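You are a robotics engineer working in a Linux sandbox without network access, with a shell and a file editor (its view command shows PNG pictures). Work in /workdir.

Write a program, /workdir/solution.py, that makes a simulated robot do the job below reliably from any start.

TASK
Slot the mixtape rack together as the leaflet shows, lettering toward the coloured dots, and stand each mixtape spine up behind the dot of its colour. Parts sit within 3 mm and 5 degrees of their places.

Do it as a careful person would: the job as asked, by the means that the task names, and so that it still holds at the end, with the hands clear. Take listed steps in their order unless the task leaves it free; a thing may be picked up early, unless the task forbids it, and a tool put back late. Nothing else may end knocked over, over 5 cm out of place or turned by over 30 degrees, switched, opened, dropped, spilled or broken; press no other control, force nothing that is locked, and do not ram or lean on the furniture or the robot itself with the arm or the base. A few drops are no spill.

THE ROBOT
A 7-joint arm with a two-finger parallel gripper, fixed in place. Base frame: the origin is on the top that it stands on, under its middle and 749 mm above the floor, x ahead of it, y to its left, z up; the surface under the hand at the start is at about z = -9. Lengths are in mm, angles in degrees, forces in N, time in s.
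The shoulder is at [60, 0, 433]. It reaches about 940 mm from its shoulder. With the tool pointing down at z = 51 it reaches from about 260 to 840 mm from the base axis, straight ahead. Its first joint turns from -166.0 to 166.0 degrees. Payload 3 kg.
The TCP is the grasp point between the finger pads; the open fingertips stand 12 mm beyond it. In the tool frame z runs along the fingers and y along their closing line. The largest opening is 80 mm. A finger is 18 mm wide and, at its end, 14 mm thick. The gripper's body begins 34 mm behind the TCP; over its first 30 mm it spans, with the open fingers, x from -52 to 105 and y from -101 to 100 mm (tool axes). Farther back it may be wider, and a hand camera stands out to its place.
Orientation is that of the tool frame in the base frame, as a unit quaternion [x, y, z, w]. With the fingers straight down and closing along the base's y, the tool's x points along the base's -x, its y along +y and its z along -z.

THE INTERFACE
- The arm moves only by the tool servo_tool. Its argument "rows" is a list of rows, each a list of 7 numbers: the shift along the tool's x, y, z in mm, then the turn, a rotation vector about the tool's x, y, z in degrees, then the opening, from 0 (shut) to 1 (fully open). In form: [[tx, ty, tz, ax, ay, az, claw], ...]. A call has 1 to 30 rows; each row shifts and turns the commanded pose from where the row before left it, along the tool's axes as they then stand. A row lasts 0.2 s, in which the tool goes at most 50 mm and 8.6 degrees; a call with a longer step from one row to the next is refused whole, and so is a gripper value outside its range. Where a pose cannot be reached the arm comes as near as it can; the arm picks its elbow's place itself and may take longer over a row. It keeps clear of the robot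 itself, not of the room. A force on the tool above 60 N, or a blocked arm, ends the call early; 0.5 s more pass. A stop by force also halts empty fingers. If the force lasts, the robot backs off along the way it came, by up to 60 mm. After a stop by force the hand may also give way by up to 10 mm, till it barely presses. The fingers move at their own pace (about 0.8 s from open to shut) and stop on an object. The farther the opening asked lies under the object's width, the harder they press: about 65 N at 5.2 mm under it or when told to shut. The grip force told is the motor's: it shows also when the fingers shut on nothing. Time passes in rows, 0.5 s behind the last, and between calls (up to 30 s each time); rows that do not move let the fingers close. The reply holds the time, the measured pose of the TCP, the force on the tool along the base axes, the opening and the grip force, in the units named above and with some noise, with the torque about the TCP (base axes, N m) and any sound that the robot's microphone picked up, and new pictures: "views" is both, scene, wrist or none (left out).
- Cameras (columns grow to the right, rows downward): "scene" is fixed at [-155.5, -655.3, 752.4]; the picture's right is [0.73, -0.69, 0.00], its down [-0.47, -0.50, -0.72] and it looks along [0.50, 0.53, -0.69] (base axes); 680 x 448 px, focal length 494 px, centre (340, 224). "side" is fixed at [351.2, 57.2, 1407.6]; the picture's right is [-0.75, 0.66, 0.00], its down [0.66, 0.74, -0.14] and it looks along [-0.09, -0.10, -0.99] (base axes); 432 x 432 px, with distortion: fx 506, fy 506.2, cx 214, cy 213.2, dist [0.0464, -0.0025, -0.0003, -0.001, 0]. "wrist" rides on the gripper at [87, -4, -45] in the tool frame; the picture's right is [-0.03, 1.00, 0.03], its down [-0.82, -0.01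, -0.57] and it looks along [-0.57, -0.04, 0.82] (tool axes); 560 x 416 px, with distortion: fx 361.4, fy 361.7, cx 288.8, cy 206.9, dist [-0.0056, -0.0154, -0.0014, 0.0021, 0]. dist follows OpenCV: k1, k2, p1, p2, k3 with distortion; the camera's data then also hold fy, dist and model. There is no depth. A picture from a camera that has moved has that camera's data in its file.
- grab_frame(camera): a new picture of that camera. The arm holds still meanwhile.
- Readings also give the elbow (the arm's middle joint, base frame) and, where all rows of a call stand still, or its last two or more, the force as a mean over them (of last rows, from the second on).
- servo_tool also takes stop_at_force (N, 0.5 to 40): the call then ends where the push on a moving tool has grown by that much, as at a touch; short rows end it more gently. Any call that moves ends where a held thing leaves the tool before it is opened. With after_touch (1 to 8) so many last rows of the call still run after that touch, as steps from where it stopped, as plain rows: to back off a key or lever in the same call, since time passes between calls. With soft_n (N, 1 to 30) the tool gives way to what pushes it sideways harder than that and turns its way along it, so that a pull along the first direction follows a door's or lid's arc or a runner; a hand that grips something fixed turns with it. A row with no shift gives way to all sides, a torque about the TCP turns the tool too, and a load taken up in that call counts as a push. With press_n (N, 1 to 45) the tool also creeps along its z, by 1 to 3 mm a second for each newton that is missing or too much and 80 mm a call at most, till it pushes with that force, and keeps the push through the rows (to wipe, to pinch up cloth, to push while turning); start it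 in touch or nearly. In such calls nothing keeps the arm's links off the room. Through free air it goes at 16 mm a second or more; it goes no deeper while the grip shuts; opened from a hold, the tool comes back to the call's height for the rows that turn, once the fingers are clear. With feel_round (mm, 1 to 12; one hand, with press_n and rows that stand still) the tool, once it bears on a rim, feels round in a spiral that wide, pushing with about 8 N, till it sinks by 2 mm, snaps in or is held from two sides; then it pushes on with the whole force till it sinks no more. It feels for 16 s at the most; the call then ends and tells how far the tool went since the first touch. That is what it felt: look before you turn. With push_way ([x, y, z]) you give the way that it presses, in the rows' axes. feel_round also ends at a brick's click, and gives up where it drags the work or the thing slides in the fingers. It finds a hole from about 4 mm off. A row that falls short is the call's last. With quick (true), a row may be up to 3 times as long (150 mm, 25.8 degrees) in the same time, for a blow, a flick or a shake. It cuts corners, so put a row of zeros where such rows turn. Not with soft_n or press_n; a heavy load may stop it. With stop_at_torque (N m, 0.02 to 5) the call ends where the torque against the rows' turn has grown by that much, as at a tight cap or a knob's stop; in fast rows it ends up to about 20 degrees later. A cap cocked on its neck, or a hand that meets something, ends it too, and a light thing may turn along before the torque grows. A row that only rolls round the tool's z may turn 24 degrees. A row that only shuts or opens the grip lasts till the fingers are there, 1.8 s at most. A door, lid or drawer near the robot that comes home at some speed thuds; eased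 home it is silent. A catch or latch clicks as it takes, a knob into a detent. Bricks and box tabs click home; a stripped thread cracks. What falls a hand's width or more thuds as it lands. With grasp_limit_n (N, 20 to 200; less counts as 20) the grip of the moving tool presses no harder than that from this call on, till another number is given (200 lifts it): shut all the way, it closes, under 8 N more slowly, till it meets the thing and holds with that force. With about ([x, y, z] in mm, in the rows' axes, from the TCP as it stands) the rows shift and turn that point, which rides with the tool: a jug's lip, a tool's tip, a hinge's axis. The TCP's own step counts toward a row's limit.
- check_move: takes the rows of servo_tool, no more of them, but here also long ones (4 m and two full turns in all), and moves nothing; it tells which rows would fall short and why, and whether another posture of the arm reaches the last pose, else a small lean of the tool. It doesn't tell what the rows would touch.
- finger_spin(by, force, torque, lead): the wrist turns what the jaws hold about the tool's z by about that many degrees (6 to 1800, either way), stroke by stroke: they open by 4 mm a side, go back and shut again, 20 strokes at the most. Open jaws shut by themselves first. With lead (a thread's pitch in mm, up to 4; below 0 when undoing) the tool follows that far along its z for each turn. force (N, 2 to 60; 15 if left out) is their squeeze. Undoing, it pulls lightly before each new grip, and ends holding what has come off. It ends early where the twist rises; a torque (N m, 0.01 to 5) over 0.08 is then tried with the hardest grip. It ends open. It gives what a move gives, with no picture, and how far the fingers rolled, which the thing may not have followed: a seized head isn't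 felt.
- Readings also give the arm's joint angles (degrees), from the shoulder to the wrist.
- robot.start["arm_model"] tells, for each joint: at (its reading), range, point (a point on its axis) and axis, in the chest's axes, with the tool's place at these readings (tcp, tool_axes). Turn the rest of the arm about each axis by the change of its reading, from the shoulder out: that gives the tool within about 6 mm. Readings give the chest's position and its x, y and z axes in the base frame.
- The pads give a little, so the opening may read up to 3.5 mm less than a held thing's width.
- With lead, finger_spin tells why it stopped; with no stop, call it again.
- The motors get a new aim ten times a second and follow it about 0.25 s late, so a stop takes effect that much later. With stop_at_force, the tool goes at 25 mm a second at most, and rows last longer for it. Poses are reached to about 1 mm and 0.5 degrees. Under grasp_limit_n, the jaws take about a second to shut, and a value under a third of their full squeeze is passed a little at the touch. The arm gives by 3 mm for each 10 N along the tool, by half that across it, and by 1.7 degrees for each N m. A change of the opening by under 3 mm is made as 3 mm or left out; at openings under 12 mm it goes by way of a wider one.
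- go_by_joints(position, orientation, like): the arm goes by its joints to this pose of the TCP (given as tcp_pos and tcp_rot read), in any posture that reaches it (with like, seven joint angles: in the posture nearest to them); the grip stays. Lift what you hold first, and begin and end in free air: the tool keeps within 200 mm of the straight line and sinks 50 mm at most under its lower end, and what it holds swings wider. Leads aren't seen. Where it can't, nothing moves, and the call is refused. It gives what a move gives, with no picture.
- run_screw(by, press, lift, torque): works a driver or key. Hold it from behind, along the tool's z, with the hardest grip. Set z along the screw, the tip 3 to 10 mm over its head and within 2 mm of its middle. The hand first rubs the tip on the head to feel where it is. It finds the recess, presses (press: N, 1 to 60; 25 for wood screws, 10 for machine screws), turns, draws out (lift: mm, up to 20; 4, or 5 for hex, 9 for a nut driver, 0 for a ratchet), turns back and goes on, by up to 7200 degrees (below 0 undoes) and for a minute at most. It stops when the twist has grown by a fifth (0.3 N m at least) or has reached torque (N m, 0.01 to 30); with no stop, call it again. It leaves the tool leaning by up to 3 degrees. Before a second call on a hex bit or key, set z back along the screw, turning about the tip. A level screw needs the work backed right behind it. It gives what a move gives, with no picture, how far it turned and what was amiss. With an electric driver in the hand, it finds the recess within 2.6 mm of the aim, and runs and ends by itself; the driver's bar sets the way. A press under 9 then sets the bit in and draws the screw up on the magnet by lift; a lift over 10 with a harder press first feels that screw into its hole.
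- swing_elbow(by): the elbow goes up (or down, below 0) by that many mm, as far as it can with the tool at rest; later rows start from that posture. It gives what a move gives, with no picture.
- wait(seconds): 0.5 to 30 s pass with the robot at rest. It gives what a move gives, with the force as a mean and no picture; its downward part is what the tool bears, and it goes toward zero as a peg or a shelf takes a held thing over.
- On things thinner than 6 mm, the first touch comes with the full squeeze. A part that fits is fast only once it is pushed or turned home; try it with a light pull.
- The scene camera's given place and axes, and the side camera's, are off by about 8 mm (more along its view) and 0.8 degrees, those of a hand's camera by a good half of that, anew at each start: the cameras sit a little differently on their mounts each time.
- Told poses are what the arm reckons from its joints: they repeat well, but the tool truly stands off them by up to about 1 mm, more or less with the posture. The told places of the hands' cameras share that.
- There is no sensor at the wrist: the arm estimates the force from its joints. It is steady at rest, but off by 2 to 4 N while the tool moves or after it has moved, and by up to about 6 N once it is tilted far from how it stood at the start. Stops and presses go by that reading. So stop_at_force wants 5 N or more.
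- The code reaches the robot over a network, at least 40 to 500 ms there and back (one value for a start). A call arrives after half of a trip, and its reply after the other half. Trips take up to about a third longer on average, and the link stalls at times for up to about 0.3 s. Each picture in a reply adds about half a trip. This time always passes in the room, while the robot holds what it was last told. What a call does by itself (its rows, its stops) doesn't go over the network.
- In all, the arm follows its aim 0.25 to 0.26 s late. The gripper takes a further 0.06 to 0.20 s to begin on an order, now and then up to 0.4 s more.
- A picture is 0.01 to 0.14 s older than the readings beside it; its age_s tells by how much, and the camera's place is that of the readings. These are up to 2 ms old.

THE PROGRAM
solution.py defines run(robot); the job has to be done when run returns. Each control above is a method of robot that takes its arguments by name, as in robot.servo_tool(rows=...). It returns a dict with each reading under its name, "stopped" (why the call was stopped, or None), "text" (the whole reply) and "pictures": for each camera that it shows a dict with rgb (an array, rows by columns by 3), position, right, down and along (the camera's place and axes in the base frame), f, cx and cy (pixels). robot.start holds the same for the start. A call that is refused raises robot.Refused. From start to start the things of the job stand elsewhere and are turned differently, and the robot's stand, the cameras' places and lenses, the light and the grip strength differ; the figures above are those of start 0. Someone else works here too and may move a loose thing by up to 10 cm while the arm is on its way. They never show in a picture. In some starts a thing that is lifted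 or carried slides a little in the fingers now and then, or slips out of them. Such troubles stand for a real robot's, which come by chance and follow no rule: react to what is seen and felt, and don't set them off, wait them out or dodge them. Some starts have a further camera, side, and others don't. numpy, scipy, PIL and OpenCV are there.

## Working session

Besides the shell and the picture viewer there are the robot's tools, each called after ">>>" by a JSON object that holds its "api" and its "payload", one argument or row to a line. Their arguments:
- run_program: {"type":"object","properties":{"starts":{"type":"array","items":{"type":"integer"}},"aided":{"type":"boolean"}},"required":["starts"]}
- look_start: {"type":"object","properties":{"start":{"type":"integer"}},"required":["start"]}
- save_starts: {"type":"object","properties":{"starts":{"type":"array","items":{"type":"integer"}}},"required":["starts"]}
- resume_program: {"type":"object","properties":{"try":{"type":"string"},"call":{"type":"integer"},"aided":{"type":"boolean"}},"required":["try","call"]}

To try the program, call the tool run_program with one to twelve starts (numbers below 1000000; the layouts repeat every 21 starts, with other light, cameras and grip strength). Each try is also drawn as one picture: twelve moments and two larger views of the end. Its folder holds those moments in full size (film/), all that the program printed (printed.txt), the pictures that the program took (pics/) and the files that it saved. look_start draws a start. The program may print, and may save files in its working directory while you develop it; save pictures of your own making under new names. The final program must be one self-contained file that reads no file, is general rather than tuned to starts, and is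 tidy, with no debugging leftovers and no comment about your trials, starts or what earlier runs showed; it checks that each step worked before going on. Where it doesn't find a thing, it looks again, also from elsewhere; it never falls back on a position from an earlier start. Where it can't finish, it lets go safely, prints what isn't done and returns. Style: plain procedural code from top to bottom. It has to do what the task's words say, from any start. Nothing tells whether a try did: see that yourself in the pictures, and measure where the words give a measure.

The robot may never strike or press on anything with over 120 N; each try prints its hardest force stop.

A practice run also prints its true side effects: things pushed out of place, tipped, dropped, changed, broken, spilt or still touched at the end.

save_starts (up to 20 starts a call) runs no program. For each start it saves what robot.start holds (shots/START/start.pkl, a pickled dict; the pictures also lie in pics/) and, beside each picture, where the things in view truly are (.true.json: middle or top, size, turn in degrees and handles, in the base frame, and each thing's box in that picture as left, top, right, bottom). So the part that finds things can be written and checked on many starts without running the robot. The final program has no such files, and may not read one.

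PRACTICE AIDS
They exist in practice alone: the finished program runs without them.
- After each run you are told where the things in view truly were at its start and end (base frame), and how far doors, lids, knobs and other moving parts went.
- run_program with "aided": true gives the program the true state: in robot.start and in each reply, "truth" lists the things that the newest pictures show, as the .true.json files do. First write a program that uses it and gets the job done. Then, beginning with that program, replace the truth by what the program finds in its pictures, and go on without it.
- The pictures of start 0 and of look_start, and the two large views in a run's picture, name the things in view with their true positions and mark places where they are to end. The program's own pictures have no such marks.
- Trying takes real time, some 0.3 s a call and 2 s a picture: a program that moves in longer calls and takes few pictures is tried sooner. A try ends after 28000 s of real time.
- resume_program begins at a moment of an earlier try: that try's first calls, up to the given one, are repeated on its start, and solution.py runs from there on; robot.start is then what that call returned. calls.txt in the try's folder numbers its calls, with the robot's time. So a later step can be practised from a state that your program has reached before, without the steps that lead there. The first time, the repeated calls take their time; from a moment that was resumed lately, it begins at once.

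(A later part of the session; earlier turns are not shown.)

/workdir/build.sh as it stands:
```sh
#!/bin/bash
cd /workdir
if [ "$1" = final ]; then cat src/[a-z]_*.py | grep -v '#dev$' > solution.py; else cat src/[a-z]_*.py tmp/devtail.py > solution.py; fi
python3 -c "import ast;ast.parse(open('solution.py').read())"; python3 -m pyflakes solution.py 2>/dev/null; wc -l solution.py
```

View /workdir/runs/039_start143/film.png

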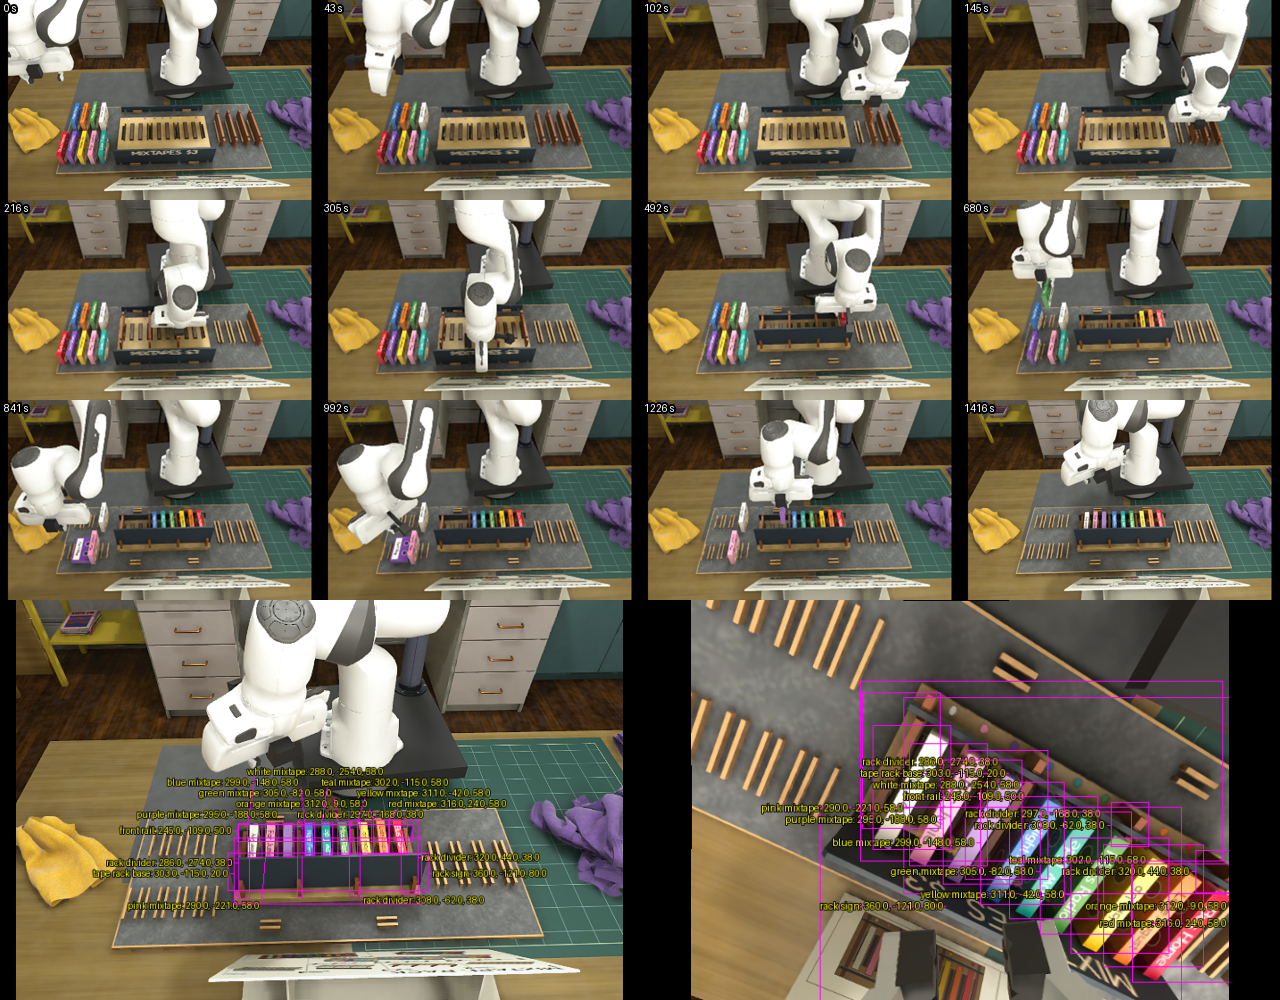

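```bash
cd /workdir && cp solution.py tmp/final_039.py && grep -n -B3 -A1 -i -E "!!.*(force on|over 60|above 60|limit|N on)" runs/03[4-8]_*/log.txt | cut -c1-250 | head -150
```

```text
runs/034_start103/log.txt-239-  refit divider  [0.3 -0.6 0.9 -0.2 -0.1 0.1] 0.94 86
runs/034_start103/log.txt-240-  width 14.6 7.7 [-2.0, 3.6, 16.2]
runs/034_start103/log.txt-241-  stuck [-0.2, 2.9, 3.6] 6.8 STOP
runs/034_start103/log.txt:242:  !! 453.8 {'stopped in row 3': 'the force on the tool passed its limit at 60 N (the readings are from after the stop); the commanded pose is now the measured on [336.5, 180.7, 53.1]
runs/034_start103/log.txt-243-  stuck [-0.2, 0.8, -1.0] 6.8 stopped in row 3: the force on the tool passed its limit at 60 N (the readings are from after the stop); the commanded pose is now the measured one
--
runs/034_start104/log.txt-51-cand tape 0.37 0.98 79 [231.1 121.3 3.6 0.1 0.4 -179.6]
runs/034_start104/log.txt-52-cand tape 0.37 0.93 120 [376.4 30.4 3.6 0.0 -0.1 0.4]
runs/034_start104/log.txt-53-cand tape 0.31 1.0 65 [231.7 47.7 3.9 0.1 -0.0 0.4]
runs/034_start104/log.txt:54:  !! 72.3 {'stopped in row 21': 'the force on the tool passed its limit at 60 N (the readings are from after the stop); the commanded pose is now the measured o [306.1, -269.4, 49.5]
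runs/034_start104/log.txt:55:  !! 75.1 {'stopped in row 5': 'the force on the tool passed its limit at 60 N (the readings are from after the stop); the commanded pose is now the measured on [305.7, -269.5, 49.7]
runs/034_start104/log.txt-56-  felt [inf 1.1 1.3]
--
runs/034_start105/log.txt-2032- snap 348 t 2913.2
runs/034_start105/log.txt-2033- snap 349 t 2920.3
runs/034_start105/log.txt-2034-  refit tape  [0.4 0.4 -0.1 -0.1 -0.1 0.3] 0.78 154
runs/034_start105/log.txt:2035:  !! 2940.8 {'stopped in row 3': 'the force on the tool passed its limit at 60 N (the readings are from after the stop); the commanded pose is now the measured on [410.7, 186.5, 28.5]
runs/034_start105/log.txt-2036-  dragged [79.8 6.3 -0.0] [49.1 4.8 -0.1] stopped in row 3: the force on the tool passed its limit at 60 N (the readings are from after the stop); the commanded pose is now the measured one [0.0, 0.0, -1.0]
--
runs/034_start106/log.txt-922- snap 210 t 1831.2
runs/034_start106/log.txt-923- snap 211 t 1837.2
runs/034_start106/log.txt-924-  refit tape  [-0.1 0.1 -0.0 -0.3 0.1 0.2] 0.77 137
runs/034_start106/log.txt:925:  !! 1860.7 {'stopped in row 3': 'the force on the tool passed its limit at 60 N (the readings are from after the stop); the commanded pose is now the measured on [353.6, -4.5, 28.4]
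runs/034_start106/log.txt-926-  dragged [65.1 -46.5 -0.1] [42.9 -30.3 -0.2] stopped in row 3: the force on the tool passed its limit at 60 N (the readings are from after the stop); the commanded pose is now the measured one [-0.6, -1.4, 0.2]
--
runs/034_start106/log.txt-1231- snap 279 t 2416.2
runs/034_start106/log.txt-1232- snap 280 t 2423.4
runs/034_start106/log.txt-1233-  refit tape  [3.8 -0.8 -0.9 -0.1 0.4 0.5] 0.8 138
runs/034_start106/log.txt:1234:  !! 2441.6 {'stopped in row 5': 'the force on the tool passed its limit at 60 N (the readings are from after the stop); the commanded pose is now the measured on [311.1, -20.0, 28.5]
runs/034_start106/log.txt-1235-  dragged [79.6 -7.8 -0.1] [8.1 -0.1 0.1] stopped in row 5: the force on the tool passed its limit at 60 N (the readings are from after the stop); the commanded pose is now the measured one [1.0, -0.1, 1.2]
--
runs/034_start107/log.txt-1514- snap 324 t 2999.6
runs/034_start107/log.txt-1515- snap 325 t 3005.8
runs/034_start107/log.txt-1516-  refit tape  [-0.2 0.2 -0.5 -0.3 -0.0 -0.2] 0.8 156
runs/034_start107/log.txt:1517:  !! 3023.3 {'stopped in row 5': 'the force on the tool passed its limit at 60 N (the readings are from after the stop); the commanded pose is now the measured on [411.3, 58.3, 32.2]
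runs/034_start107/log.txt-1518-  dragged [94.4 89.4 0.0] [6.2 5.9 -0.1] stopped in row 5: the force on the tool passed its limit at 60 N (the readings are from after the stop); the commanded pose is now the measured one [-1.0, -1.3, -1.5]
--
runs/034_start116/log.txt-51-cand rail 0.38 0.89 548 [144.5 -408.5 8.9 0.3 0.3 91.1]
runs/034_start116/log.txt-52-cand divider 0.37 0.94 241 [305.5 -146.7 8.8 -0.1 -1.2 172.9]
runs/034_start116/log.txt-53-cand divider 0.36 0.89 277 [316.5 -56.5 8.6 0.4 1.5 173.0]
runs/034_start116/log.txt:54:  !! 75.3 {'stopped in row 5': 'the force on the tool passed its limit at 60 N (the readings are from after the stop); the commanded pose is now the measured on [273.9, -401.7, 53.6]
runs/034_start116/log.txt-55-  felt [inf 0.2 1.8 0.5 0.1]
--
runs/035_start104/log.txt-51-cand tape 0.39 0.98 103 [238.6 11.0 3.7 -0.0 -0.0 0.0]
runs/035_start104/log.txt-52-cand tape 0.37 0.98 80 [231.1 121.3 3.4 0.2 0.5 -179.7]
runs/035_start104/log.txt-53-cand tape 0.33 1.0 65 [231.8 47.7 3.8 0.0 -0.1 0.4]
runs/035_start104/log.txt:54:  !! 73.8 {'stopped in row 2': 'the force on the tool passed its limit at 60 N (the readings are from after the stop); the commanded pose is now the measured on [305.5, -269.3, 49.6]
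runs/035_start104/log.txt-55-  felt [inf 1.3 1.4]
--
runs/035_start104/log.txt-867-  end [0.8 0.3 -0.8 0.2 0.1 0.0] STOP [-1.2, -1.1, 0.4]
runs/035_start104/log.txt-868-  pressed 20 [0.8 0.2 -1.0 0.2 0.1 0.0] STOP [-0.2, -0.8, 0.9]
runs/035_start104/log.txt-869-  pressed 30 [0.6 -0.0 -0.8 -0.0 -0.1 -0.0] STOP [-1.5, -0.8, 0.5]
runs/035_start104/log.txt:870:  !! 1945.4 {'stopped in row 18': 'the force on the tool passed its limit at 60 N (the readings are from after the stop); the commanded pose is now the measured o [329.9, -178.3, 84.0]
runs/035_start104/log.txt-871-  pressed 40 [-3.8 -0.1 1.6 0.1 -0.3 0.1] stopped in row 18: the force on the tool passed its limit at 60 N (the readings are from after the stop); the commanded pose is now the measured one [-0.8, -1.0, 0.0]
--
runs/035_start112/log.txt-51-cand tape 0.38 0.88 89 [178.0 -486.2 8.1 -0.1 -0.1 171.3]
runs/035_start112/log.txt-52-cand divider 0.38 0.93 253 [345.9 87.5 8.2 -0.2 -0.5 171.3]
runs/035_start112/log.txt-53-cand divider 0.35 0.94 262 [344.9 132.5 8.0 0.1 0.9 171.3]
runs/035_start112/log.txt:54:  !! 64.7 {'stopped in row 23': 'the force on the tool passed its limit at 60 N (the readings are from after the stop); the commanded pose is now the measured o [292.4, -205.5, 51.5]
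runs/035_start112/log.txt:55:  !! 68.0 {'stopped in row 1': 'the force on the tool passed its limit at 60 N (the readings are from after the stop); the commanded pose is now the measured on [293.6, -206.1, 50.8]
runs/035_start112/log.txt-56-  felt [inf -0.3 -1.0 -1.0]
--
runs/035_start113/log.txt-51-cand divider 0.33 0.76 268 [331.4 104.5 14.2 0.0 -0.3 167.3]
runs/035_start113/log.txt-52-cand divider 0.31 0.77 260 [321.3 59.1 14.2 0.1 -0.0 -12.7]
runs/035_start113/log.txt-53-cand divider 0.29 0.82 253 [311.5 14.7 13.9 1.3 -0.3 -12.7]
runs/035_start113/log.txt:54:  !! 70.3 {'stopped in row 2': 'the force on the tool passed its limit at 60 N (the readings are from after the stop); the commanded pose is now the measured on [254.1, -235.3, 50.3]
runs/035_start113/log.txt-55-  felt [inf -7.8 -8.1]
--
runs/035_start114/log.txt-51-cand divider 0.34 0.87 270 [283.0 138.5 0.6 0.1 0.0 12.3]
runs/035_start114/log.txt-52-cand divider 0.33 0.93 251 [293.2 92.3 0.3 0.4 -0.0 12.3]
runs/035_start114/log.txt-53-cand divider 0.31 0.91 265 [273.0 184.0 0.5 0.1 -1.6 -167.6]
runs/035_start114/log.txt:54:  !! 69.9 {'stopped in row 1': 'the force on the tool passed its limit at 60 N (the readings are from after the stop); the commanded pose is now the measured on [350.0, -167.1, 50.4]
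runs/035_start114/log.txt-55-  felt [inf 4.7 4.7]
--
runs/036_start115/log.txt-51-cand tape 0.34 0.9 114 [388.8 34.0 6.0 0.1 -0.0 -3.4]
runs/036_start115/log.txt-52-cand tape 0.34 0.92 96 [245.1 98.8 6.2 0.1 -0.2 176.5]
runs/036_start115/log.txt-53-cand tape 0.32 0.97 100 [240.6 24.1 6.3 -0.0 0.1 -3.6]
runs/036_start115/log.txt:54:  !! 79.2 {'stopped in row 1': 'the force on the tool passed its limit at 60 N (the readings are from after the stop); the commanded pose is now the measured on [297.9, -267.5, 50.6]
runs/036_start115/log.txt:55:  !! 86.2 {'stopped in row 4': 'the force on the tool passed its limit at 60 N (the readings are from after the stop); the commanded pose is now the measured on [296.9, -266.5, 50.6]
runs/036_start115/log.txt-56-  felt [inf -1.0 0.4 -0.8 -0.6]
--
runs/036_start119/log.txt-52-cand rail 0.43 0.91 547 [210.2 -34.1 4.8 -0.2 0.2 -78.0]
runs/036_start119/log.txt-53-cand tape 0.43 0.97 95 [429.6 -359.8 4.6 0.3 -0.2 -177.0]
runs/036_start119/log.txt-54-cand tape 0.41 0.92 78 [283.3 -386.4 4.7 0.1 -0.5 -176.9]
runs/036_start119/log.txt:55:  !! 83.2 {'stopped in row 4': 'the force on the tool passed its limit at 60 N (the readings are from after the stop); the commanded pose is now the measured on [336.7, -2.7, 49.2]
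runs/036_start119/log.txt-56-  felt [inf -0.5 -0.3]
--
runs/037_start123/log.txt-51-cand divider 0.33 0.92 300 [306.7 138.1 3.9 0.2 -0.2 178.7]
runs/037_start123/log.txt-52-cand tape 0.33 0.9 93 [364.4 -472.0 4.7 0.1 -0.1 178.8]
runs/037_start123/log.txt-53-cand divider 0.22 0.91 268 [307.8 182.6 4.0 -1.1 0.1 -1.3]
runs/037_start123/log.txt:54:  !! 78.2 {'stopped in row 25': 'the force on the tool passed its limit at 62 N (the readings are from after the stop); the commanded pose is now the measured o [300.9, -158.0, 44.9]
runs/037_start123/log.txt:55:  !! 81.5 {'stopped in row 2': 'the force on the tool passed its limit at 60 N (the readings are from after the stop); the commanded pose is now the measured on [300.1, -158.7, 44.8]
runs/037_start123/log.txt-56-  felt [inf -3.2 -3.1]
--
runs/037_start131/log.txt-51-cand tape 0.39 0.94 96 [113.2 -560.1 5.0 -0.1 0.1 -31.0]
runs/037_start131/log.txt-52-cand tape 0.39 0.9 93 [-4.2 -468.0 5.5 -0.0 0.1 -31.0]
runs/037_start131/log.txt-53-cand tape 0.38 0.92 83 [9.8 -432.9 5.2 0.1 -0.1 -31.0]
runs/037_start131/log.txt:54:  !! 80.8 {'stopped in row 4': 'the force on the tool passed its limit at 62 N (the readings are from after the stop); the commanded pose is now the measured on [236.8, -211.2, 49.8]
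runs/037_start131/log.txt-55-  felt [inf -0.8 -0.7]
--
runs/038_start1014/log.txt-51-cand tape 0.4 0.98 89 [469.4 -466.7 8.5 -0.2 0.0 9.5]
runs/038_start1014/log.txt-52-cand divider 0.4 0.9 279 [254.8 248.4 8.7 -1.2 0.0 10.3]
runs/038_start1014/log.txt-53-cand divider 0.39 0.92 264 [262.8 204.7 8.5 1.0 0.2 10.9]
runs/038_start1014/log.txt:54:  !! 72.2 {'stopped in row 22': 'the force on the tool passed its limit at 60 N (the readings are from after the stop); the commanded pose is now the measured o [317.8, -94.3, 54.0]
runs/038_start1014/log.txt-55-  felt [inf 0.8 0.5]
--
runs/038_start1020/log.txt-601-  refit tape held [-0.1 0.0 0.2 -0.0 -0.1 -0.0] 1.0 18
runs/038_start1020/log.txt-602-  true [-0.3 -0.7 0.6] 0 0.714
runs/038_start1020/log.txt-603-  end [0.1 0.3 -0.1 0.2 -0.4 0.2] STOP [0.8, 0.3, -2.1]
runs/038_start1020/log.txt:604:  !! 1551.2 {'stopped in row 1': 'the force on the tool passed its limit at 60 N (the readings are from after the stop); the commanded pose is now the measured on [317.7, -240.5, 83.3]
runs/038_start1020/log.txt-605- snap 127 t 1555.1
--
runs/038_start1022/log.txt-51-cand tape 0.42 0.94 83 [283.0 -386.1 3.2 -0.3 -0.0 3.1]
runs/038_start1022/log.txt-52-cand divider 0.41 0.92 265 [316.9 350.5 3.4 -0.7 0.0 3.1]
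runs/038_start1022/log.txt-53-cand tape 0.4 0.98 86 [431.1 -396.7 3.5 -0.2 0.1 3.0]
runs/038_start1022/log.txt:54:  !! 66.1 {'stopped in row 23': 'the force on the tool passed its limit at 60 N (the readings are from after the stop); the commanded pose is now the measured o [335.5, -3.1, 48.8]
runs/038_start1022/log.txt-55-  felt [inf 0.3 0.3]
```

```bash
cd /workdir && ./build.sh && grep -n 'def survey' -A60 src/g_survey.py | head -90
```

```text
2130 solution.py
118:def survey(robot, world):
119-    """Finds the base, the parts and the colours of the mixtapes and the dots."""
120-    views = measure_base(robot, world)
121-    base, clearest = world["base"], world["base"]["match"]
122-    views += views_of(robot, world, base["pose"], PART_VIEWS)
123-    fit(world, views, [base], reaches=(6, 4, 2.5, 2), calibrate=True)
124-    world["level"] = base["pose"][2, 3]
125-    feel_level(robot, world, views)
126-    if base["match"] < clearest - 0.07:
127-        raise Trouble("the pictures of the base don't agree with what was felt")
128-    world["good match"] = 0.86 * base["match"]
129-    for least in (world["good match"], 0.7):
130-        find_parts(world, views, least)
131-        fit(world, views, world["things"], reaches=(3, 2, 2), calibrate=True)
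132-    world.update(kit=base["pose"], level=base["pose"][2, 3], floor=base["pose"][2, 3])
133-    log("mount", six_of(inverse(world["told_mount"]) @ world["mount"]), round(world["scale"], 3), six_of(base["pose"]), [round(float(t["match"]), 2) for t in world["things"]])  #dev
134-    read_tapes(world, views)
135-    read_dots(robot, world, views)
136-    dump(world, views)  #dev
137-
138-
139-def read_dots(robot, world, views):
140-    """Takes the dots' colours. Two that look alike in full light are looked at closely, till the hand shades them."""
141-    base = world["base"]["pose"]
142-    for count, (slant, bearing) in enumerate(itertools.product((35, 12, 50), (180, 0, 90, -90, 135, -45, 45, -135))):
143-        world["dots"] = tints([ring_colour(world, views, base, bay, 1.2) for bay in BAYS])
144-        unlike, pair = min((np.linalg.norm(world["dots"][a] - world["dots"][b]), (a, b))
145-                           for a, b in itertools.combinations(range(len(BAYS)), 2))
146-        log("dots", unlike, pair)  #dev
147-        if unlike > 0.25:
148-            break
149-        x, y = np.array([DOT_X, BAYS[pair[count % 2]]]) * world["scale"]
150-        views += views_of(robot, world, base, [(x, y, 160, bearing, slant)])
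151-
152-
153-def forget(world, thing):
154-    world["things"] = [other for other in world["things"] if other is not thing]
155-
156-
157-def rack_shape(world):
158-    """The base with all that is set in it, as one shape."""
159-    back = inverse(placed(world, world["base"], None))
160-    return shape([dict(part, frame=back @ placed(world, thing, None) @ part["frame"]) for thing in world["things"]
161-                  if thing is world["base"] or thing.get("job") for part in thing["form"]["prisms"]])
162-
163-
164-def evidence(thing):
165-    return thing["shown"] * (thing["match"] - 0.5)
166-
167-
168-def has_slid(unmoved, slid):
169-    """Whether a held part, which may be half hidden, fits clearly better where it would be after a slide."""
170-    mended = unmoved["shown"] * (1 - unmoved["match"]) - slid["shown"] * (1 - slid["match"])
171-    return mended > 0.6 and slid["match"] > unmoved["match"] + 0.12
172-
173-
174-def refit(world, views, thing, spread, nudges=(), least=0.6, enough=0):
175-    """Measures a thing afresh where it is believed to be and, if it matches poorly, at places nudged from there.
176-
177-    Tells whether it was found, or None if the pictures don't show enough of it. What is set in the base goes with it.
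178-    """
```

>>> {"api": "run_program", "payload": {
  "starts": [143,139],
  "aided": true
}}

```text
start 143: the program ran to its end; ended at 1071 s after 490 calls; force stops 0; side effects: none; picture: runs/040_start143/film.png
truly, at the start (base frame, mm): rack divider middle [341.0, 243.0, 33.0], turned 174.0 degrees; rack divider middle [336.0, 198.0, 33.0], turned 174.0 degrees; rack divider middle [331.0, 152.0, 33.0], turned 174.0 degrees; rack divider middle [326.0, 107.0, 33.0], turned 174.0 degrees; front rail middle [178.0, -101.0, 21.0], turned 84.0 degrees; rack sign middle [427.0, -128.0, 52.0], turned 84.0 degrees; red mixtape middle [334.0, -489.0, 38.0], turned 174.0 degrees; orange mixtape middle [198.0, -420.0, 38.0], turned 174.0 degrees; yellow mixtape middle [342.0, -418.0, 38.0], turned 174.0 degrees; green mixtape middle [195.0, -384.0, 38.0], turned 174.0 degrees; teal mixtape middle [349.0, -346.0, 38.0], turned 174.0 degrees; blue mixtape middle [194.0, -456.0, 38.0], turned 174.0 degrees; purple mixtape middle [338.0, -454.0, 38.0], turned 174.0 degrees; pink mixtape middle [346.0, -382.0, 38.0], turned 174.0 degrees; white mixtape middle [206.0, -348.0, 38.0], turned 174.0 degrees; duster middle [182.0, -664.0, 10.0], its own corners [[127.0, -638.0, 7.0], [124.0, -720.0, -5.0], [270.0, -608.0, -5.0], [225.0, -531.0, -3.0]], 32% lying open
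truly, at the end (base frame, mm): rack divider middle [319.0, 44.0, 38.0], turned 174.0 degrees; rack divider middle [308.0, -62.0, 38.0], turned 174.0 degrees; rack divider middle [297.0, -168.0, 38.0], turned 174.0 degrees; rack divider middle [286.0, -274.0, 38.0], turned 174.0 degrees; front rail middle [245.0, -109.0, 50.0], turned 84.0 degrees; rack sign middle [360.0, -121.0, 80.0], turned -96.0 degrees; red mixtape middle [317.0, 25.0, 58.0], turned -7.0 degrees; orange mixtape middle [313.0, -9.0, 58.0], turned 174.0 degrees; yellow mixtape middle [309.0, -42.0, 58.0], turned 174.0 degrees; green mixtape middle [305.0, -81.0, 58.0], turned -5.0 degrees; teal mixtape middle [302.0, -115.0, 58.0], turned 174.0 degrees; blue mixtape middle [299.0, -148.0, 58.0], turned -6.0 degrees; purple mixtape middle [295.0, -188.0, 58.0], turned 174.0 degrees; pink mixtape middle [291.0, -221.0, 58.0], turned -6.0 degrees; white mixtape middle [288.0, -254.0, 58.0], turned 174.0 degrees; tape rack base middle [302.0, -115.0, 20.0], turned -96.0 degrees
the sign: the fingers don't hold it
the mixtape for dot 6: the fingers don't hold it
The rack is built and all mixtapes are in their places.

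start 139: the program ran to its end; ended at 994 s after 452 calls; force stops 0; side effects: none; picture: runs/040_start139/film.png
truly, at the start (base frame, mm): rack divider middle [272.0, -175.0, 35.0], turned -51.0 degrees; rack divider middle [309.0, -149.0, 35.0], turned -51.0 degrees; rack divider middle [344.0, -120.0, 35.0], turned -51.0 degrees; rack divider middle [380.0, -92.0, 35.0], turned -51.0 degrees; front rail middle [629.0, -49.0, 23.0], turned -141.0 degrees; rack sign middle [472.0, 144.0, 54.0], turned -141.0 degrees; red mixtape middle [789.0, 333.0, 39.0], turned -51.0 degrees; orange mixtape middle [837.0, 189.0, 39.0], turned -51.0 degrees; yellow mixtape middle [734.0, 288.0, 39.0], turned -51.0 degrees; green mixtape middle [809.0, 167.0, 39.0], turned -51.0 degrees; teal mixtape middle [678.0, 243.0, 39.0], turned -51.0 degrees; blue mixtape middle [864.0, 212.0, 39.0], turned -51.0 degrees; purple mixtape middle [765.0, 306.0, 39.0], turned 128.0 degrees; pink mixtape middle [706.0, 265.0, 39.0], turned -51.0 degrees; white mixtape middle [781.0, 144.0, 39.0], turned -51.0 degrees; purple band t-shirt middle [121.0, -368.0, 41.0], its own corners (two of the hem, then the upper outer ends) [[204.0, -470.0, 2.0], [98.0, -378.0, -1.0], [281.0, -371.0, -2.0], [122.0, -470.0, -2.0]], the middle of its top edge [63.0, -251.0, 2.0], 13% lying open
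truly, at the end (base frame, mm): rack divider middle [427.0, -52.0, 40.0], turned -51.0 degrees; rack divider middle [509.0, 14.0, 40.0], turned -51.0 degrees; rack divider middle [591.0, 80.0, 40.0], turned -51.0 degrees; rack divider middle [673.0, 146.0, 40.0], turned -51.0 degrees; front rail middle [586.0, 2.0, 52.0], turned -141.0 degrees; rack sign middle [514.0, 92.0, 82.0], turned 39.0 degrees; red mixtape middle [442.0, -40.0, 60.0], turned 130.0 degrees; orange mixtape middle [467.0, -18.0, 59.0], turned -51.0 degrees; yellow mixtape middle [493.0, 2.0, 59.0], turned -51.0 degrees; green mixtape middle [525.0, 26.0, 59.0], turned -52.0 degrees; teal mixtape middle [550.0, 47.0, 60.0], turned 128.0 degrees; blue mixtape middle [576.0, 68.0, 59.0], turned 129.0 degrees; purple mixtape middle [607.0, 93.0, 59.0], turned 128.0 degrees; pink mixtape middle [632.0, 113.0, 59.0], turned 129.0 degrees; white mixtape middle [658.0, 134.0, 59.0], turned -51.0 degrees; tape rack base middle [550.0, 47.0, 22.0], turned 39.0 degrees
the mixtape for dot 9: the fingers don't hold it
The rack is built and all mixtapes are in their places.
```

```bash
cd /workdir && awk '{printf "%s:%s%s ", $1,$2,substr($4,1,2)} END{print ""}' runs/039_start143/calls.txt | fold -w 220 | sed -n '17,40p'; ls runs/039_start143/pics | wc -l; ls runs/039_start143/pics | tail -4
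```

```text
:700.4se 308:702.2se 309:704.3se 310:706.3se 311:707.7se 312:707.8gr 313:711.3se 314:713.1go 315:715.4go 316:715.6gr 317:717.0se 318:718.9se 319:719.9se 320:720.9se 321:722.7se 322:723.9se 323:726.5se 324:732.9se 325:734
.0go 326:736.6go 327:736.7gr 328:740.5se 329:740.7gr 330:742.8se 331:749.4se 332:750.2se 333:753.0se 334:754.8se 335:756.3se 336:758.4se 337:759.8se 338:759.9gr 339:765.3se 340:768.7go 341:770.3go 342:770.5gr 343:772.0se
 344:773.9se 345:774.9se 346:775.9se 347:777.7se 348:779.1se 349:781.3se 350:787.1se 351:790.9go 352:791.0gr 353:796.4se 354:796.5gr 355:798.9se 356:805.5se 357:808.1se 358:810.2se 359:811.4se 360:813.4se 361:814.9se 362
:815.0gr 363:819.7se 364:821.2go 365:825.5go 366:825.6gr 367:826.9se 368:828.7se 369:829.7se 370:830.7se 371:832.5se 372:833.8se 373:836.2se 374:841.2se 375:844.0se 376:845.5go 377:845.6gr 378:848.8go 379:848.9gr 380:855
.5go 381:855.6gr 382:858.0go 383:858.1gr 384:867.2go 385:867.4gr 386:870.4go 387:870.5gr 388:877.5go 389:877.6gr 390:880.3go 391:880.5gr 392:883.5se 393:885.1go 394:888.5se 395:893.6se 396:895.4se 397:897.7se 398:900.2go
 399:900.4gr 400:903.7go 401:903.8gr 402:910.3go 403:910.5gr 404:912.9go 405:913.0gr 406:922.0go 407:922.1gr 408:925.2go 409:925.3gr 410:932.3go 411:932.4gr 412:935.1go 413:935.2gr 414:938.5se 415:940.1go 416:943.5se 417
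:948.1se 418:949.8se 419:951.5se 420:953.1se 421:954.8se 422:956.1se 423:958.4se 424:961.0go 425:961.1gr 426:964.3go 427:964.4gr 428:971.1go 429:971.2gr 430:973.8go 431:973.9gr 432:982.0go 433:982.1gr 434:985.2go 435:985
.3gr 436:992.3go 437:992.4gr 438:995.1go 439:995.2gr 440:998.2se 441:999.9go 442:1003.3se 443:1007.6se 444:1009.2se 445:1010.8se 446:1012.5se 447:1014.1se 448:1015.7se 449:1017.3se 450:1018.9se 451:1020.5se 452:1022.1se 
453:1024.4se 454:1027.6go 455:1027.7gr 456:1031.0go 457:1031.1gr 458:1038.0go 459:1038.2gr 460:1040.8go 461:1040.9gr 462:1049.3go 463:1049.4gr 464:1052.3go 465:1052.5gr 466:1059.3go 467:1059.5gr 468:1062.2go 469:1062.3gr
 470:1065.8se 471:1068.5go 472:1068.6gr 473:1069.7se 474:1071.5se 475:1072.9se 476:1074.3se 477:1078.0se 478:1079.9se 479:1082.5se 480:1089.1se 481:1090.7go 482:1094.8go 483:1094.9gr 484:1099.4se 485:1104.8se 486:1109.1s
e 487:1110.3se 488:1112.3se 489:1113.8se 490:1117.6go 491:1118.9go 492:1119.0gr 493:1121.9go 494:1122.0gr 495:1128.8go 496:1129.0gr 497:1131.6go 498:1131.8gr 499:1134.7se 500:1139.6go 501:1139.7gr 502:1141.0se 503:1142.8
se 504:1144.2se 505:1145.6se 506:1149.3se 507:1150.8se 508:1153.4se 509:1158.3se 510:1160.9se 511:1164.7go 512:1164.8gr 513:1168.0go 514:1168.2gr 515:1175.0go 516:1175.1gr 517:1177.7go 518:1177.8gr 519:1186.7go 520:1186.
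8gr 521:1189.7go 522:1189.9gr 523:1196.8go 524:1196.9gr 525:1199.6go 526:1199.8gr 527:1202.7se 528:1204.1go 529:1204.2gr 530:1205.5se 531:1207.3se 532:1208.7se 533:1210.2se 534:1213.8se 535:1215.0se 536:1217.4se 537:1223
.2se 538:1225.8go 539:1226.1gr 540:1231.7se 541:1231.8gr 542:1234.1se 543:1240.7se 544:1243.4se 545:1245.4se 546:1247.0se 547:1249.0se 548:1250.4se 549:1250.6gr 550:1254.2se 551:1255.7go 552:1257.5go 553:1257.6gr 554:125
8.9se 555:1260.8se 556:1261.9se 557:1262.9se 558:1264.7se 559:1265.9se 560:1268.3se 561:1274.3se 562:1276.1se 563:1277.4go 564:1277.6gr 565:1280.8go 566:1280.9gr 567:1287.1go 568:1287.2gr 569:1289.4go 570:1289.5gr 571:12
92.8se 572:1295.3go 573:1295.5gr 574:1296.8se 575:1298.6se 576:1299.6se 577:1300.6se 578:1302.4se 579:1303.8se 580:1306.3se 581:1312.1se 582:1313.2go 583:1317.2go 584:1317.3gr 585:1321.4se 586:1321.5gr 587:1323.8se 588:1
330.4se 589:1333.1se 590:1335.3se 591:1337.6se 592:1339.7se 593:1341.2se 594:1341.3gr 595:1343.5se 596:1347.3go 597:1348.4go 598:1348.5gr 599:1350.0se 600:1352.1se 601:1353.1se 602:1354.1se 603:1355.9se 604:1357.1se 605:
1359.3se 606:1364.9se 607:1367.6go 608:1367.8gr 609:1371.5se 610:1371.7gr 611:1374.0se 612:1380.6se 613:1381.4se 614:1384.0se 615:1385.8se 616:1387.5se 617:1389.5se 618:1390.9se 619:1391.0gr 620:1398.5se 621:1400.9go 622
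:1401.0gr 623:1402.9go 624:1403.1gr 625:1404.9go 626:1405.0gr 627:1416.2se 
280
682_wrist.json
682_wrist.png
684_wrist.json
684_wrist.png
```

```bash
cd /workdir && cat > solution.py <<'E'
def run(robot):
    print({k: v for k, v in robot.start.items() if k not in ("pictures", "arm_model", "truth", "text", "chest axes", "chest position", "elbow")})
    print([ (t['name'],t['centre'],t['tilt'],t['yaw']) for t in robot.grab_frame(camera="scene").get("truth",[]) if 'purple' in t['name'] or 'pink' in t['name']])
    raise SystemExit
E
```

```text
(no output)
```

>>> {"api": "resume_program", "payload": {
  "try": "039_start143",
  "call": 396,
  "aided": true
}}

```text
start 143: the program ran to its end; ended at 896 s after 1 calls; force stops 1, the hardest at 87 N; side effects: wj mix purple is still touched; picture: runs/041_start143/film.png
truly, at the start (base frame, mm): rack divider middle [341.0, 243.0, 33.0], turned 174.0 degrees; rack divider middle [336.0, 198.0, 33.0], turned 174.0 degrees; rack divider middle [331.0, 152.0, 33.0], turned 174.0 degrees; rack divider middle [326.0, 107.0, 33.0], turned 174.0 degrees; front rail middle [178.0, -101.0, 21.0], turned 84.0 degrees; rack sign middle [427.0, -128.0, 52.0], turned 84.0 degrees; red mixtape middle [334.0, -489.0, 38.0], turned 174.0 degrees; orange mixtape middle [198.0, -420.0, 38.0], turned 174.0 degrees; yellow mixtape middle [342.0, -418.0, 38.0], turned 174.0 degrees; green mixtape middle [195.0, -384.0, 38.0], turned 174.0 degrees; teal mixtape middle [349.0, -346.0, 38.0], turned 174.0 degrees; blue mixtape middle [194.0, -456.0, 38.0], turned 174.0 degrees; purple mixtape middle [338.0, -454.0, 38.0], turned 174.0 degrees; pink mixtape middle [346.0, -382.0, 38.0], turned 174.0 degrees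; white mixtape middle [206.0, -348.0, 38.0], turned 174.0 degrees; duster middle [182.0, -664.0, 10.0], its own corners [[127.0, -638.0, 7.0], [124.0, -720.0, -5.0], [270.0, -608.0, -5.0], [225.0, -531.0, -3.0]], 32% lying open
truly, at the end (base frame, mm): rack divider middle [320.0, 44.0, 38.0], turned 174.0 degrees; rack divider middle [308.0, -62.0, 38.0], turned 174.0 degrees; rack divider middle [297.0, -168.0, 38.0], turned 174.0 degrees; rack divider middle [286.0, -274.0, 38.0], turned 174.0 degrees; front rail middle [245.0, -109.0, 50.0], turned 84.0 degrees; rack sign middle [360.0, -121.0, 80.0], turned -96.0 degrees; red mixtape middle [316.0, 24.0, 58.0], turned -5.0 degrees; orange mixtape middle [312.0, -9.0, 58.0], turned -7.0 degrees; yellow mixtape middle [311.0, -42.0, 58.0], turned 174.0 degrees; green mixtape middle [305.0, -82.0, 58.0], turned -5.0 degrees; teal mixtape middle [303.0, -115.0, 58.0], turned 174.0 degrees; blue mixtape middle [299.0, -148.0, 58.0], turned -6.0 degrees; purple mixtape middle [342.0, -460.0, 38.0], turned 174.0 degrees; pink mixtape middle [346.0, -382.0, 38.0], turned 174.0 degrees; white mixtape middle [206.0, -348.0, 38.0], turned 174.0 degrees; duster middle [182.0, -664.0, 10.0], its own corners [[127.0, -638.0, 7.0], [124.0, -720.0, -5.0], [270.0, -608.0, -5.0], [225.0, -531.0, -3.0]], 32% lying open
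{'stopped': None, 'time_s': 895.4, 'tcp_pos': [339.5, -437.0, 37.1], 'tcp_rot': [0.708, 0.707, -0.007, -0.001], 'force': [-1.4, 2.6, 7.8], 'wrist_torque': [-0.22, 0.44, -0.04], 'gripper_width': 0.0, 'gripper_force': 17.0, 'joint angles': [-55.4, 43.5, -1.5, 125.7, 1.7, 10.8, 32.0], "joints allow a turn about the tool's z of": [130.0, -290.0], 'stops so far': '1, the hardest at 87 N'}
[('purple mixtape', [342.0, -460.0, 38.0], 12, 174.0), ('pink mixtape', [346.0, -382.0, 38.0], 0, 174.0)]
```

```bash
cd /workdir && wc -l solution.py tmp/final_039.py && cp solution.py tmp/probe.py && ls runs | tail -4 && grep -n 'def feel_level' -A22 src/g_survey.py
```

```text
     4 solution.py
  2034 tmp/final_039.py
  2038 total
039_start143
040_start139
040_start143
041_start143
102:def feel_level(robot, world, views):
103-    """Touches a rib of the base, which gives its height more surely than pictures do, and fits the camera to that."""
104-    base = world["base"]
105-    find_parts(world, views, 0.55)
106-    world.update(floor=world["level"], headroom=TRAVEL_HEIGHT)
107-    rib = base["pose"] @ shift(0, BAYS[3] / 2 * world["scale"], RIB_TOP * world["scale"])
108-    error = press(robot, world, base, rib, 8, 26)
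109-    log("level", world["level"], "touch", error)  #dev
110-    world["mount"] = shift(*np.mean([view["tool"][2, :3] for view in views], 0) * error) @ world["mount"]
111-    for view in views:
112-        view.update(slack=np.eye(4), camera=view["tool"] @ world["mount"])
113-    base.update(guess("base", raised(base["pose"], error), (8, 8, 0.3, 0.1, 0.1, 3)))
114-    fit(world, views, [base], reaches=(7, 5, 3, 5, 3, 2, 2), calibrate=True)
115-    world.update(things=[base], level=base["pose"][2, 3])
116-
117-
118-def survey(robot, world):
119-    """Finds the base, the parts and the colours of the mixtapes and the dots."""
120-    views = measure_base(robot, world)
121-    base, clearest = world["base"], world["base"]["match"]
122-    views += views_of(robot, world, base["pose"], PART_VIEWS)
123-    fit(world, views, [base], reaches=(6, 4, 2.5, 2), calibrate=True)
124-    world["level"] = base["pose"][2, 3]
```

>>> {"api": "resume_program", "payload": {
  "try": "039_start143",
  "call": 395,
  "aided": true
}}

```text
start 143: the program ran to its end; ended at 894 s after 1 calls; force stops 1, the hardest at 87 N; side effects: the hand isn't clear of wj rack sign; picture: runs/042_start143/film.png
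truly, at the start (base frame, mm): rack divider middle [341.0, 243.0, 33.0], turned 174.0 degrees; rack divider middle [336.0, 198.0, 33.0], turned 174.0 degrees; rack divider middle [331.0, 152.0, 33.0], turned 174.0 degrees; rack divider middle [326.0, 107.0, 33.0], turned 174.0 degrees; front rail middle [178.0, -101.0, 21.0], turned 84.0 degrees; rack sign middle [427.0, -128.0, 52.0], turned 84.0 degrees; red mixtape middle [334.0, -489.0, 38.0], turned 174.0 degrees; orange mixtape middle [198.0, -420.0, 38.0], turned 174.0 degrees; yellow mixtape middle [342.0, -418.0, 38.0], turned 174.0 degrees; green mixtape middle [195.0, -384.0, 38.0], turned 174.0 degrees; teal mixtape middle [349.0, -346.0, 38.0], turned 174.0 degrees; blue mixtape middle [194.0, -456.0, 38.0], turned 174.0 degrees; purple mixtape middle [338.0, -454.0, 38.0], turned 174.0 degrees; pink mixtape middle [346.0, -382.0, 38.0], turned 174.0 degrees; white mixtape middle [206.0, -348.0, 38.0], turned 174.0 degrees; duster middle [182.0, -664.0, 10.0], its own corners [[127.0, -638.0, 7.0], [124.0, -720.0, -5.0], [270.0, -608.0, -5.0], [225.0, -531.0, -3.0]], 32% lying open
truly, at the end (base frame, mm): rack divider middle [320.0, 44.0, 38.0], turned 174.0 degrees; rack divider middle [308.0, -62.0, 38.0], turned 174.0 degrees; rack divider middle [297.0, -168.0, 38.0], turned 174.0 degrees; rack divider middle [286.0, -274.0, 38.0], turned 174.0 degrees; front rail middle [245.0, -109.0, 50.0], turned 84.0 degrees; rack sign middle [360.0, -121.0, 80.0], turned -96.0 degrees; red mixtape middle [316.0, 24.0, 58.0], turned -5.0 degrees; orange mixtape middle [312.0, -9.0, 58.0], turned -7.0 degrees; yellow mixtape middle [311.0, -42.0, 58.0], turned 174.0 degrees; green mixtape middle [305.0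, -82.0, 58.0], turned -5.0 degrees; teal mixtape middle [303.0, -115.0, 58.0], turned 174.0 degrees; blue mixtape middle [299.0, -148.0, 58.0], turned -6.0 degrees; purple mixtape middle [343.0, -454.0, 38.0], turned 174.0 degrees; pink mixtape middle [346.0, -382.0, 38.0], turned 174.0 degrees; white mixtape middle [206.0, -348.0, 38.0], turned 174.0 degrees; duster middle [182.0, -664.0, 10.0], its own corners [[127.0, -638.0, 7.0], [124.0, -720.0, -5.0], [270.0, -608.0, -5.0], [225.0, -531.0, -3.0]], 32% lying open
{'stopped': None, 'time_s': 893.7, 'tcp_pos': [340.9, -422.4, 37.4], 'tcp_rot': [0.706, 0.708, 0.0, -0.001], 'force': [-1.9, 0.5, 0.3], 'wrist_torque': [-0.04, 0.01, 0.14], 'gripper_width': 0.0, 'gripper_force': 17.0, 'joint angles': [-55.7, 42.6, -0.4, 127.9, 2.0, 9.5, 31.9], "joints allow a turn about the tool's z of": [130.0, -290.0], 'stops so far': '1, the hardest at 87 N'}
[('purple mixtape', [343.0, -454.0, 38.0], 0, 174.0), ('pink mixtape', [346.0, -382.0, 38.0], 0, 174.0)]
```

```bash
cd /workdir && cat solution.py | head -3 | cut -c1-80; awk '{printf "%s:%s%s ", $1,$2,substr($4,1,2)} END{print ""}' runs/039_start143/calls.txt | fold -w 220 | sed -n '1,4p'; ls runs/039_start143/pics | grep png | tr '\n' ' ' | sed 's/_wrist.png//g'
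```

```text
def run(robot):
    print({k: v for k, v in robot.start.items() if k not in ("pictures", "arm_mo
    print([ (t['name'],t['centre'],t['tilt'],t['yaw']) for t in robot.grab_frame
1:1.2se 2:1.3gr 3:2.0gr 4:5.1go 5:5.2gr 6:10.9go 7:11.1gr 8:16.2go 9:16.3gr 10:31.2go 11:31.3gr 12:33.9go 13:34.0gr 14:36.5go 15:36.6gr 16:39.2go 17:39.4gr 18:42.7go 19:42.9gr 20:46.6go 21:46.8gr 22:52.8se 23:56.2go 24:5
8.2go 25:60.7se 26:65.5se 27:66.5se 28:68.1se 29:69.1se 30:70.7se 31:80.8se 32:82.6go 33:84.4go 34:85.5go 35:85.6gr 36:87.0se 37:88.8se 38:89.8se 39:90.9se 40:92.7se 41:94.1se 42:96.5se 43:102.1se 44:104.4go 45:104.5gr 4
6:108.7se 47:108.8gr 48:111.8se 49:113.8se 50:115.3se 51:119.5se 52:121.8se 53:123.0se 54:125.1se 55:126.5se 56:126.8gr 57:130.4se 58:132.5go 59:134.2go 60:134.3gr 61:135.8se 62:137.6se 63:138.6se 64:139.6se 65:141.5se 6
6:142.7se 67:145.1se 68:150.7se 69:152.5go 70:152.7gr 71:157.1se 72:157.2gr 73:160.3se 74:162.5se 75:164.0se 76:168.4se 77:170.6se 78:171.8se 79:173.8se 80:175.2se 81:175.3gr 82:179.9se 83:181.8go 84:183.4go 85:183.5gr 8
000_scene.png 000_side.png 000 002_scene.png 003_side.png 005 008 011 014 016 019 021 024 026 045 058 061 072 077 089 092 102 107 119 121 131 136 147 149 160 162 164 166 169 172 184 187 198 200 204 206 209 220 222 236 238 242 252 255 264 270 282 284 293 297 300 304 316 318 330 335 346 348 357 361 373 375 385 389 399 402 410 414 426 428 430 432 434 436 438 440 449 451 453 455 457 459 461 463 476 478 480 482 484 486 489 491 507 509 511 513 516 518 520 522 525 536 546 548 550 552 555 567 569 571 573 575 577 579 581 584 594 597 605 609 620 622 624 626 630 641 643 651 655 666 668 677 680 682 684 
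```

>>> {"api": "resume_program", "payload": {
  "try": "039_start143",
  "call": 392,
  "aided": true
}}

```text
start 143: the program ran to its end; ended at 884 s after 1 calls; force stops 1, the hardest at 87 N; side effects: none; picture: runs/043_start143/film.png
truly, at the start (base frame, mm): rack divider middle [341.0, 243.0, 33.0], turned 174.0 degrees; rack divider middle [336.0, 198.0, 33.0], turned 174.0 degrees; rack divider middle [331.0, 152.0, 33.0], turned 174.0 degrees; rack divider middle [326.0, 107.0, 33.0], turned 174.0 degrees; front rail middle [178.0, -101.0, 21.0], turned 84.0 degrees; rack sign middle [427.0, -128.0, 52.0], turned 84.0 degrees; red mixtape middle [334.0, -489.0, 38.0], turned 174.0 degrees; orange mixtape middle [198.0, -420.0, 38.0], turned 174.0 degrees; yellow mixtape middle [342.0, -418.0, 38.0], turned 174.0 degrees; green mixtape middle [195.0, -384.0, 38.0], turned 174.0 degrees; teal mixtape middle [349.0, -346.0, 38.0], turned 174.0 degrees; blue mixtape middle [194.0, -456.0, 38.0], turned 174.0 degrees; purple mixtape middle [338.0, -454.0, 38.0], turned 174.0 degrees; pink mixtape middle [346.0, -382.0, 38.0], turned 174.0 degrees; white mixtape middle [206.0, -348.0, 38.0], turned 174.0 degrees; duster middle [182.0, -664.0, 10.0], its own corners [[127.0, -638.0, 7.0], [124.0, -720.0, -5.0], [270.0, -608.0, -5.0], [225.0, -531.0, -3.0]], 32% lying open
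truly, at the end (base frame, mm): rack divider middle [320.0, 44.0, 38.0], turned 174.0 degrees; rack divider middle [308.0, -62.0, 38.0], turned 174.0 degrees; rack divider middle [297.0, -168.0, 38.0], turned 174.0 degrees; rack divider middle [286.0, -274.0, 38.0], turned 174.0 degrees; front rail middle [245.0, -109.0, 50.0], turned 84.0 degrees; rack sign middle [360.0, -121.0, 80.0], turned -96.0 degrees; red mixtape middle [316.0, 24.0, 58.0], turned -5.0 degrees; orange mixtape middle [312.0, -9.0, 58.0], turned -7.0 degrees; yellow mixtape middle [311.0, -42.0, 58.0], turned 174.0 degrees; green mixtape middle [305.0, -82.0, 58.0], turned -5.0 degrees; teal mixtape middle [303.0, -115.0, 58.0], turned 174.0 degrees; blue mixtape middle [299.0, -148.0, 58.0], turned -6.0 degrees; purple mixtape middle [343.0, -454.0, 38.0], turned 174.0 degrees; pink mixtape middle [346.0, -382.0, 38.0], turned 174.0 degrees; white mixtape middle [206.0, -348.0, 38.0], turned 174.0 degrees; tape rack base middle [303.0, -115.0, 20.0], turned -96.0 degrees
{'stopped': None, 'time_s': 883.3, 'tcp_pos': [322.0, -391.8, 194.0], 'tcp_rot': [0.409, 0.911, -0.002, -0.057], 'force': [0.1, -0.6, -1.2], 'mean force': [0.12, -0.62, -1.05], 'wrist_torque': [-0.02, 0.03, 0.15], 'gripper_width': 0.0, 'gripper_force': 17.1, 'joint angles': [-53.8, 14.9, -1.8, 139.1, -6.0, 31.7, -1.9], "joints allow a turn about the tool's z of": [160.0, -240.0], 'stops so far': '1, the hardest at 87 N'}
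[('purple mixtape', [343.0, -454.0, 38.0], 0, 174.0), ('pink mixtape', [346.0, -382.0, 38.0], 0, 174.0)]
```

```bash
cd /workdir && python3 -c "
import cv2,numpy as np
P='runs/039_start143/pics/%d_wrist.png'
I=[cv2.imread(P%n) for n in (414,426,428,430,432,434,436,438,440)]
cv2.imwrite('tmp/m.png',np.vstack([np.hstack(I[i:i+3]) for i in (0,3,6)]))
"; cat runs/039_start143/pics/426_wrist.json | head -c 900
```

```text
{"position": [213.4, -439.9, 378.7], "right": [0.1056, 0.9944, 0.0014], "down": [0.9202, -0.0982, 0.379], "along": [0.377, -0.0386, -0.9254], "f": 371.7, "cx": 285.2, "cy": 209.2, "fy": 371.4, "dist": [0.0255, 0.0127, -0.0006, 0.0009, 0], "model": "radial", "age_s": 0.032}
```

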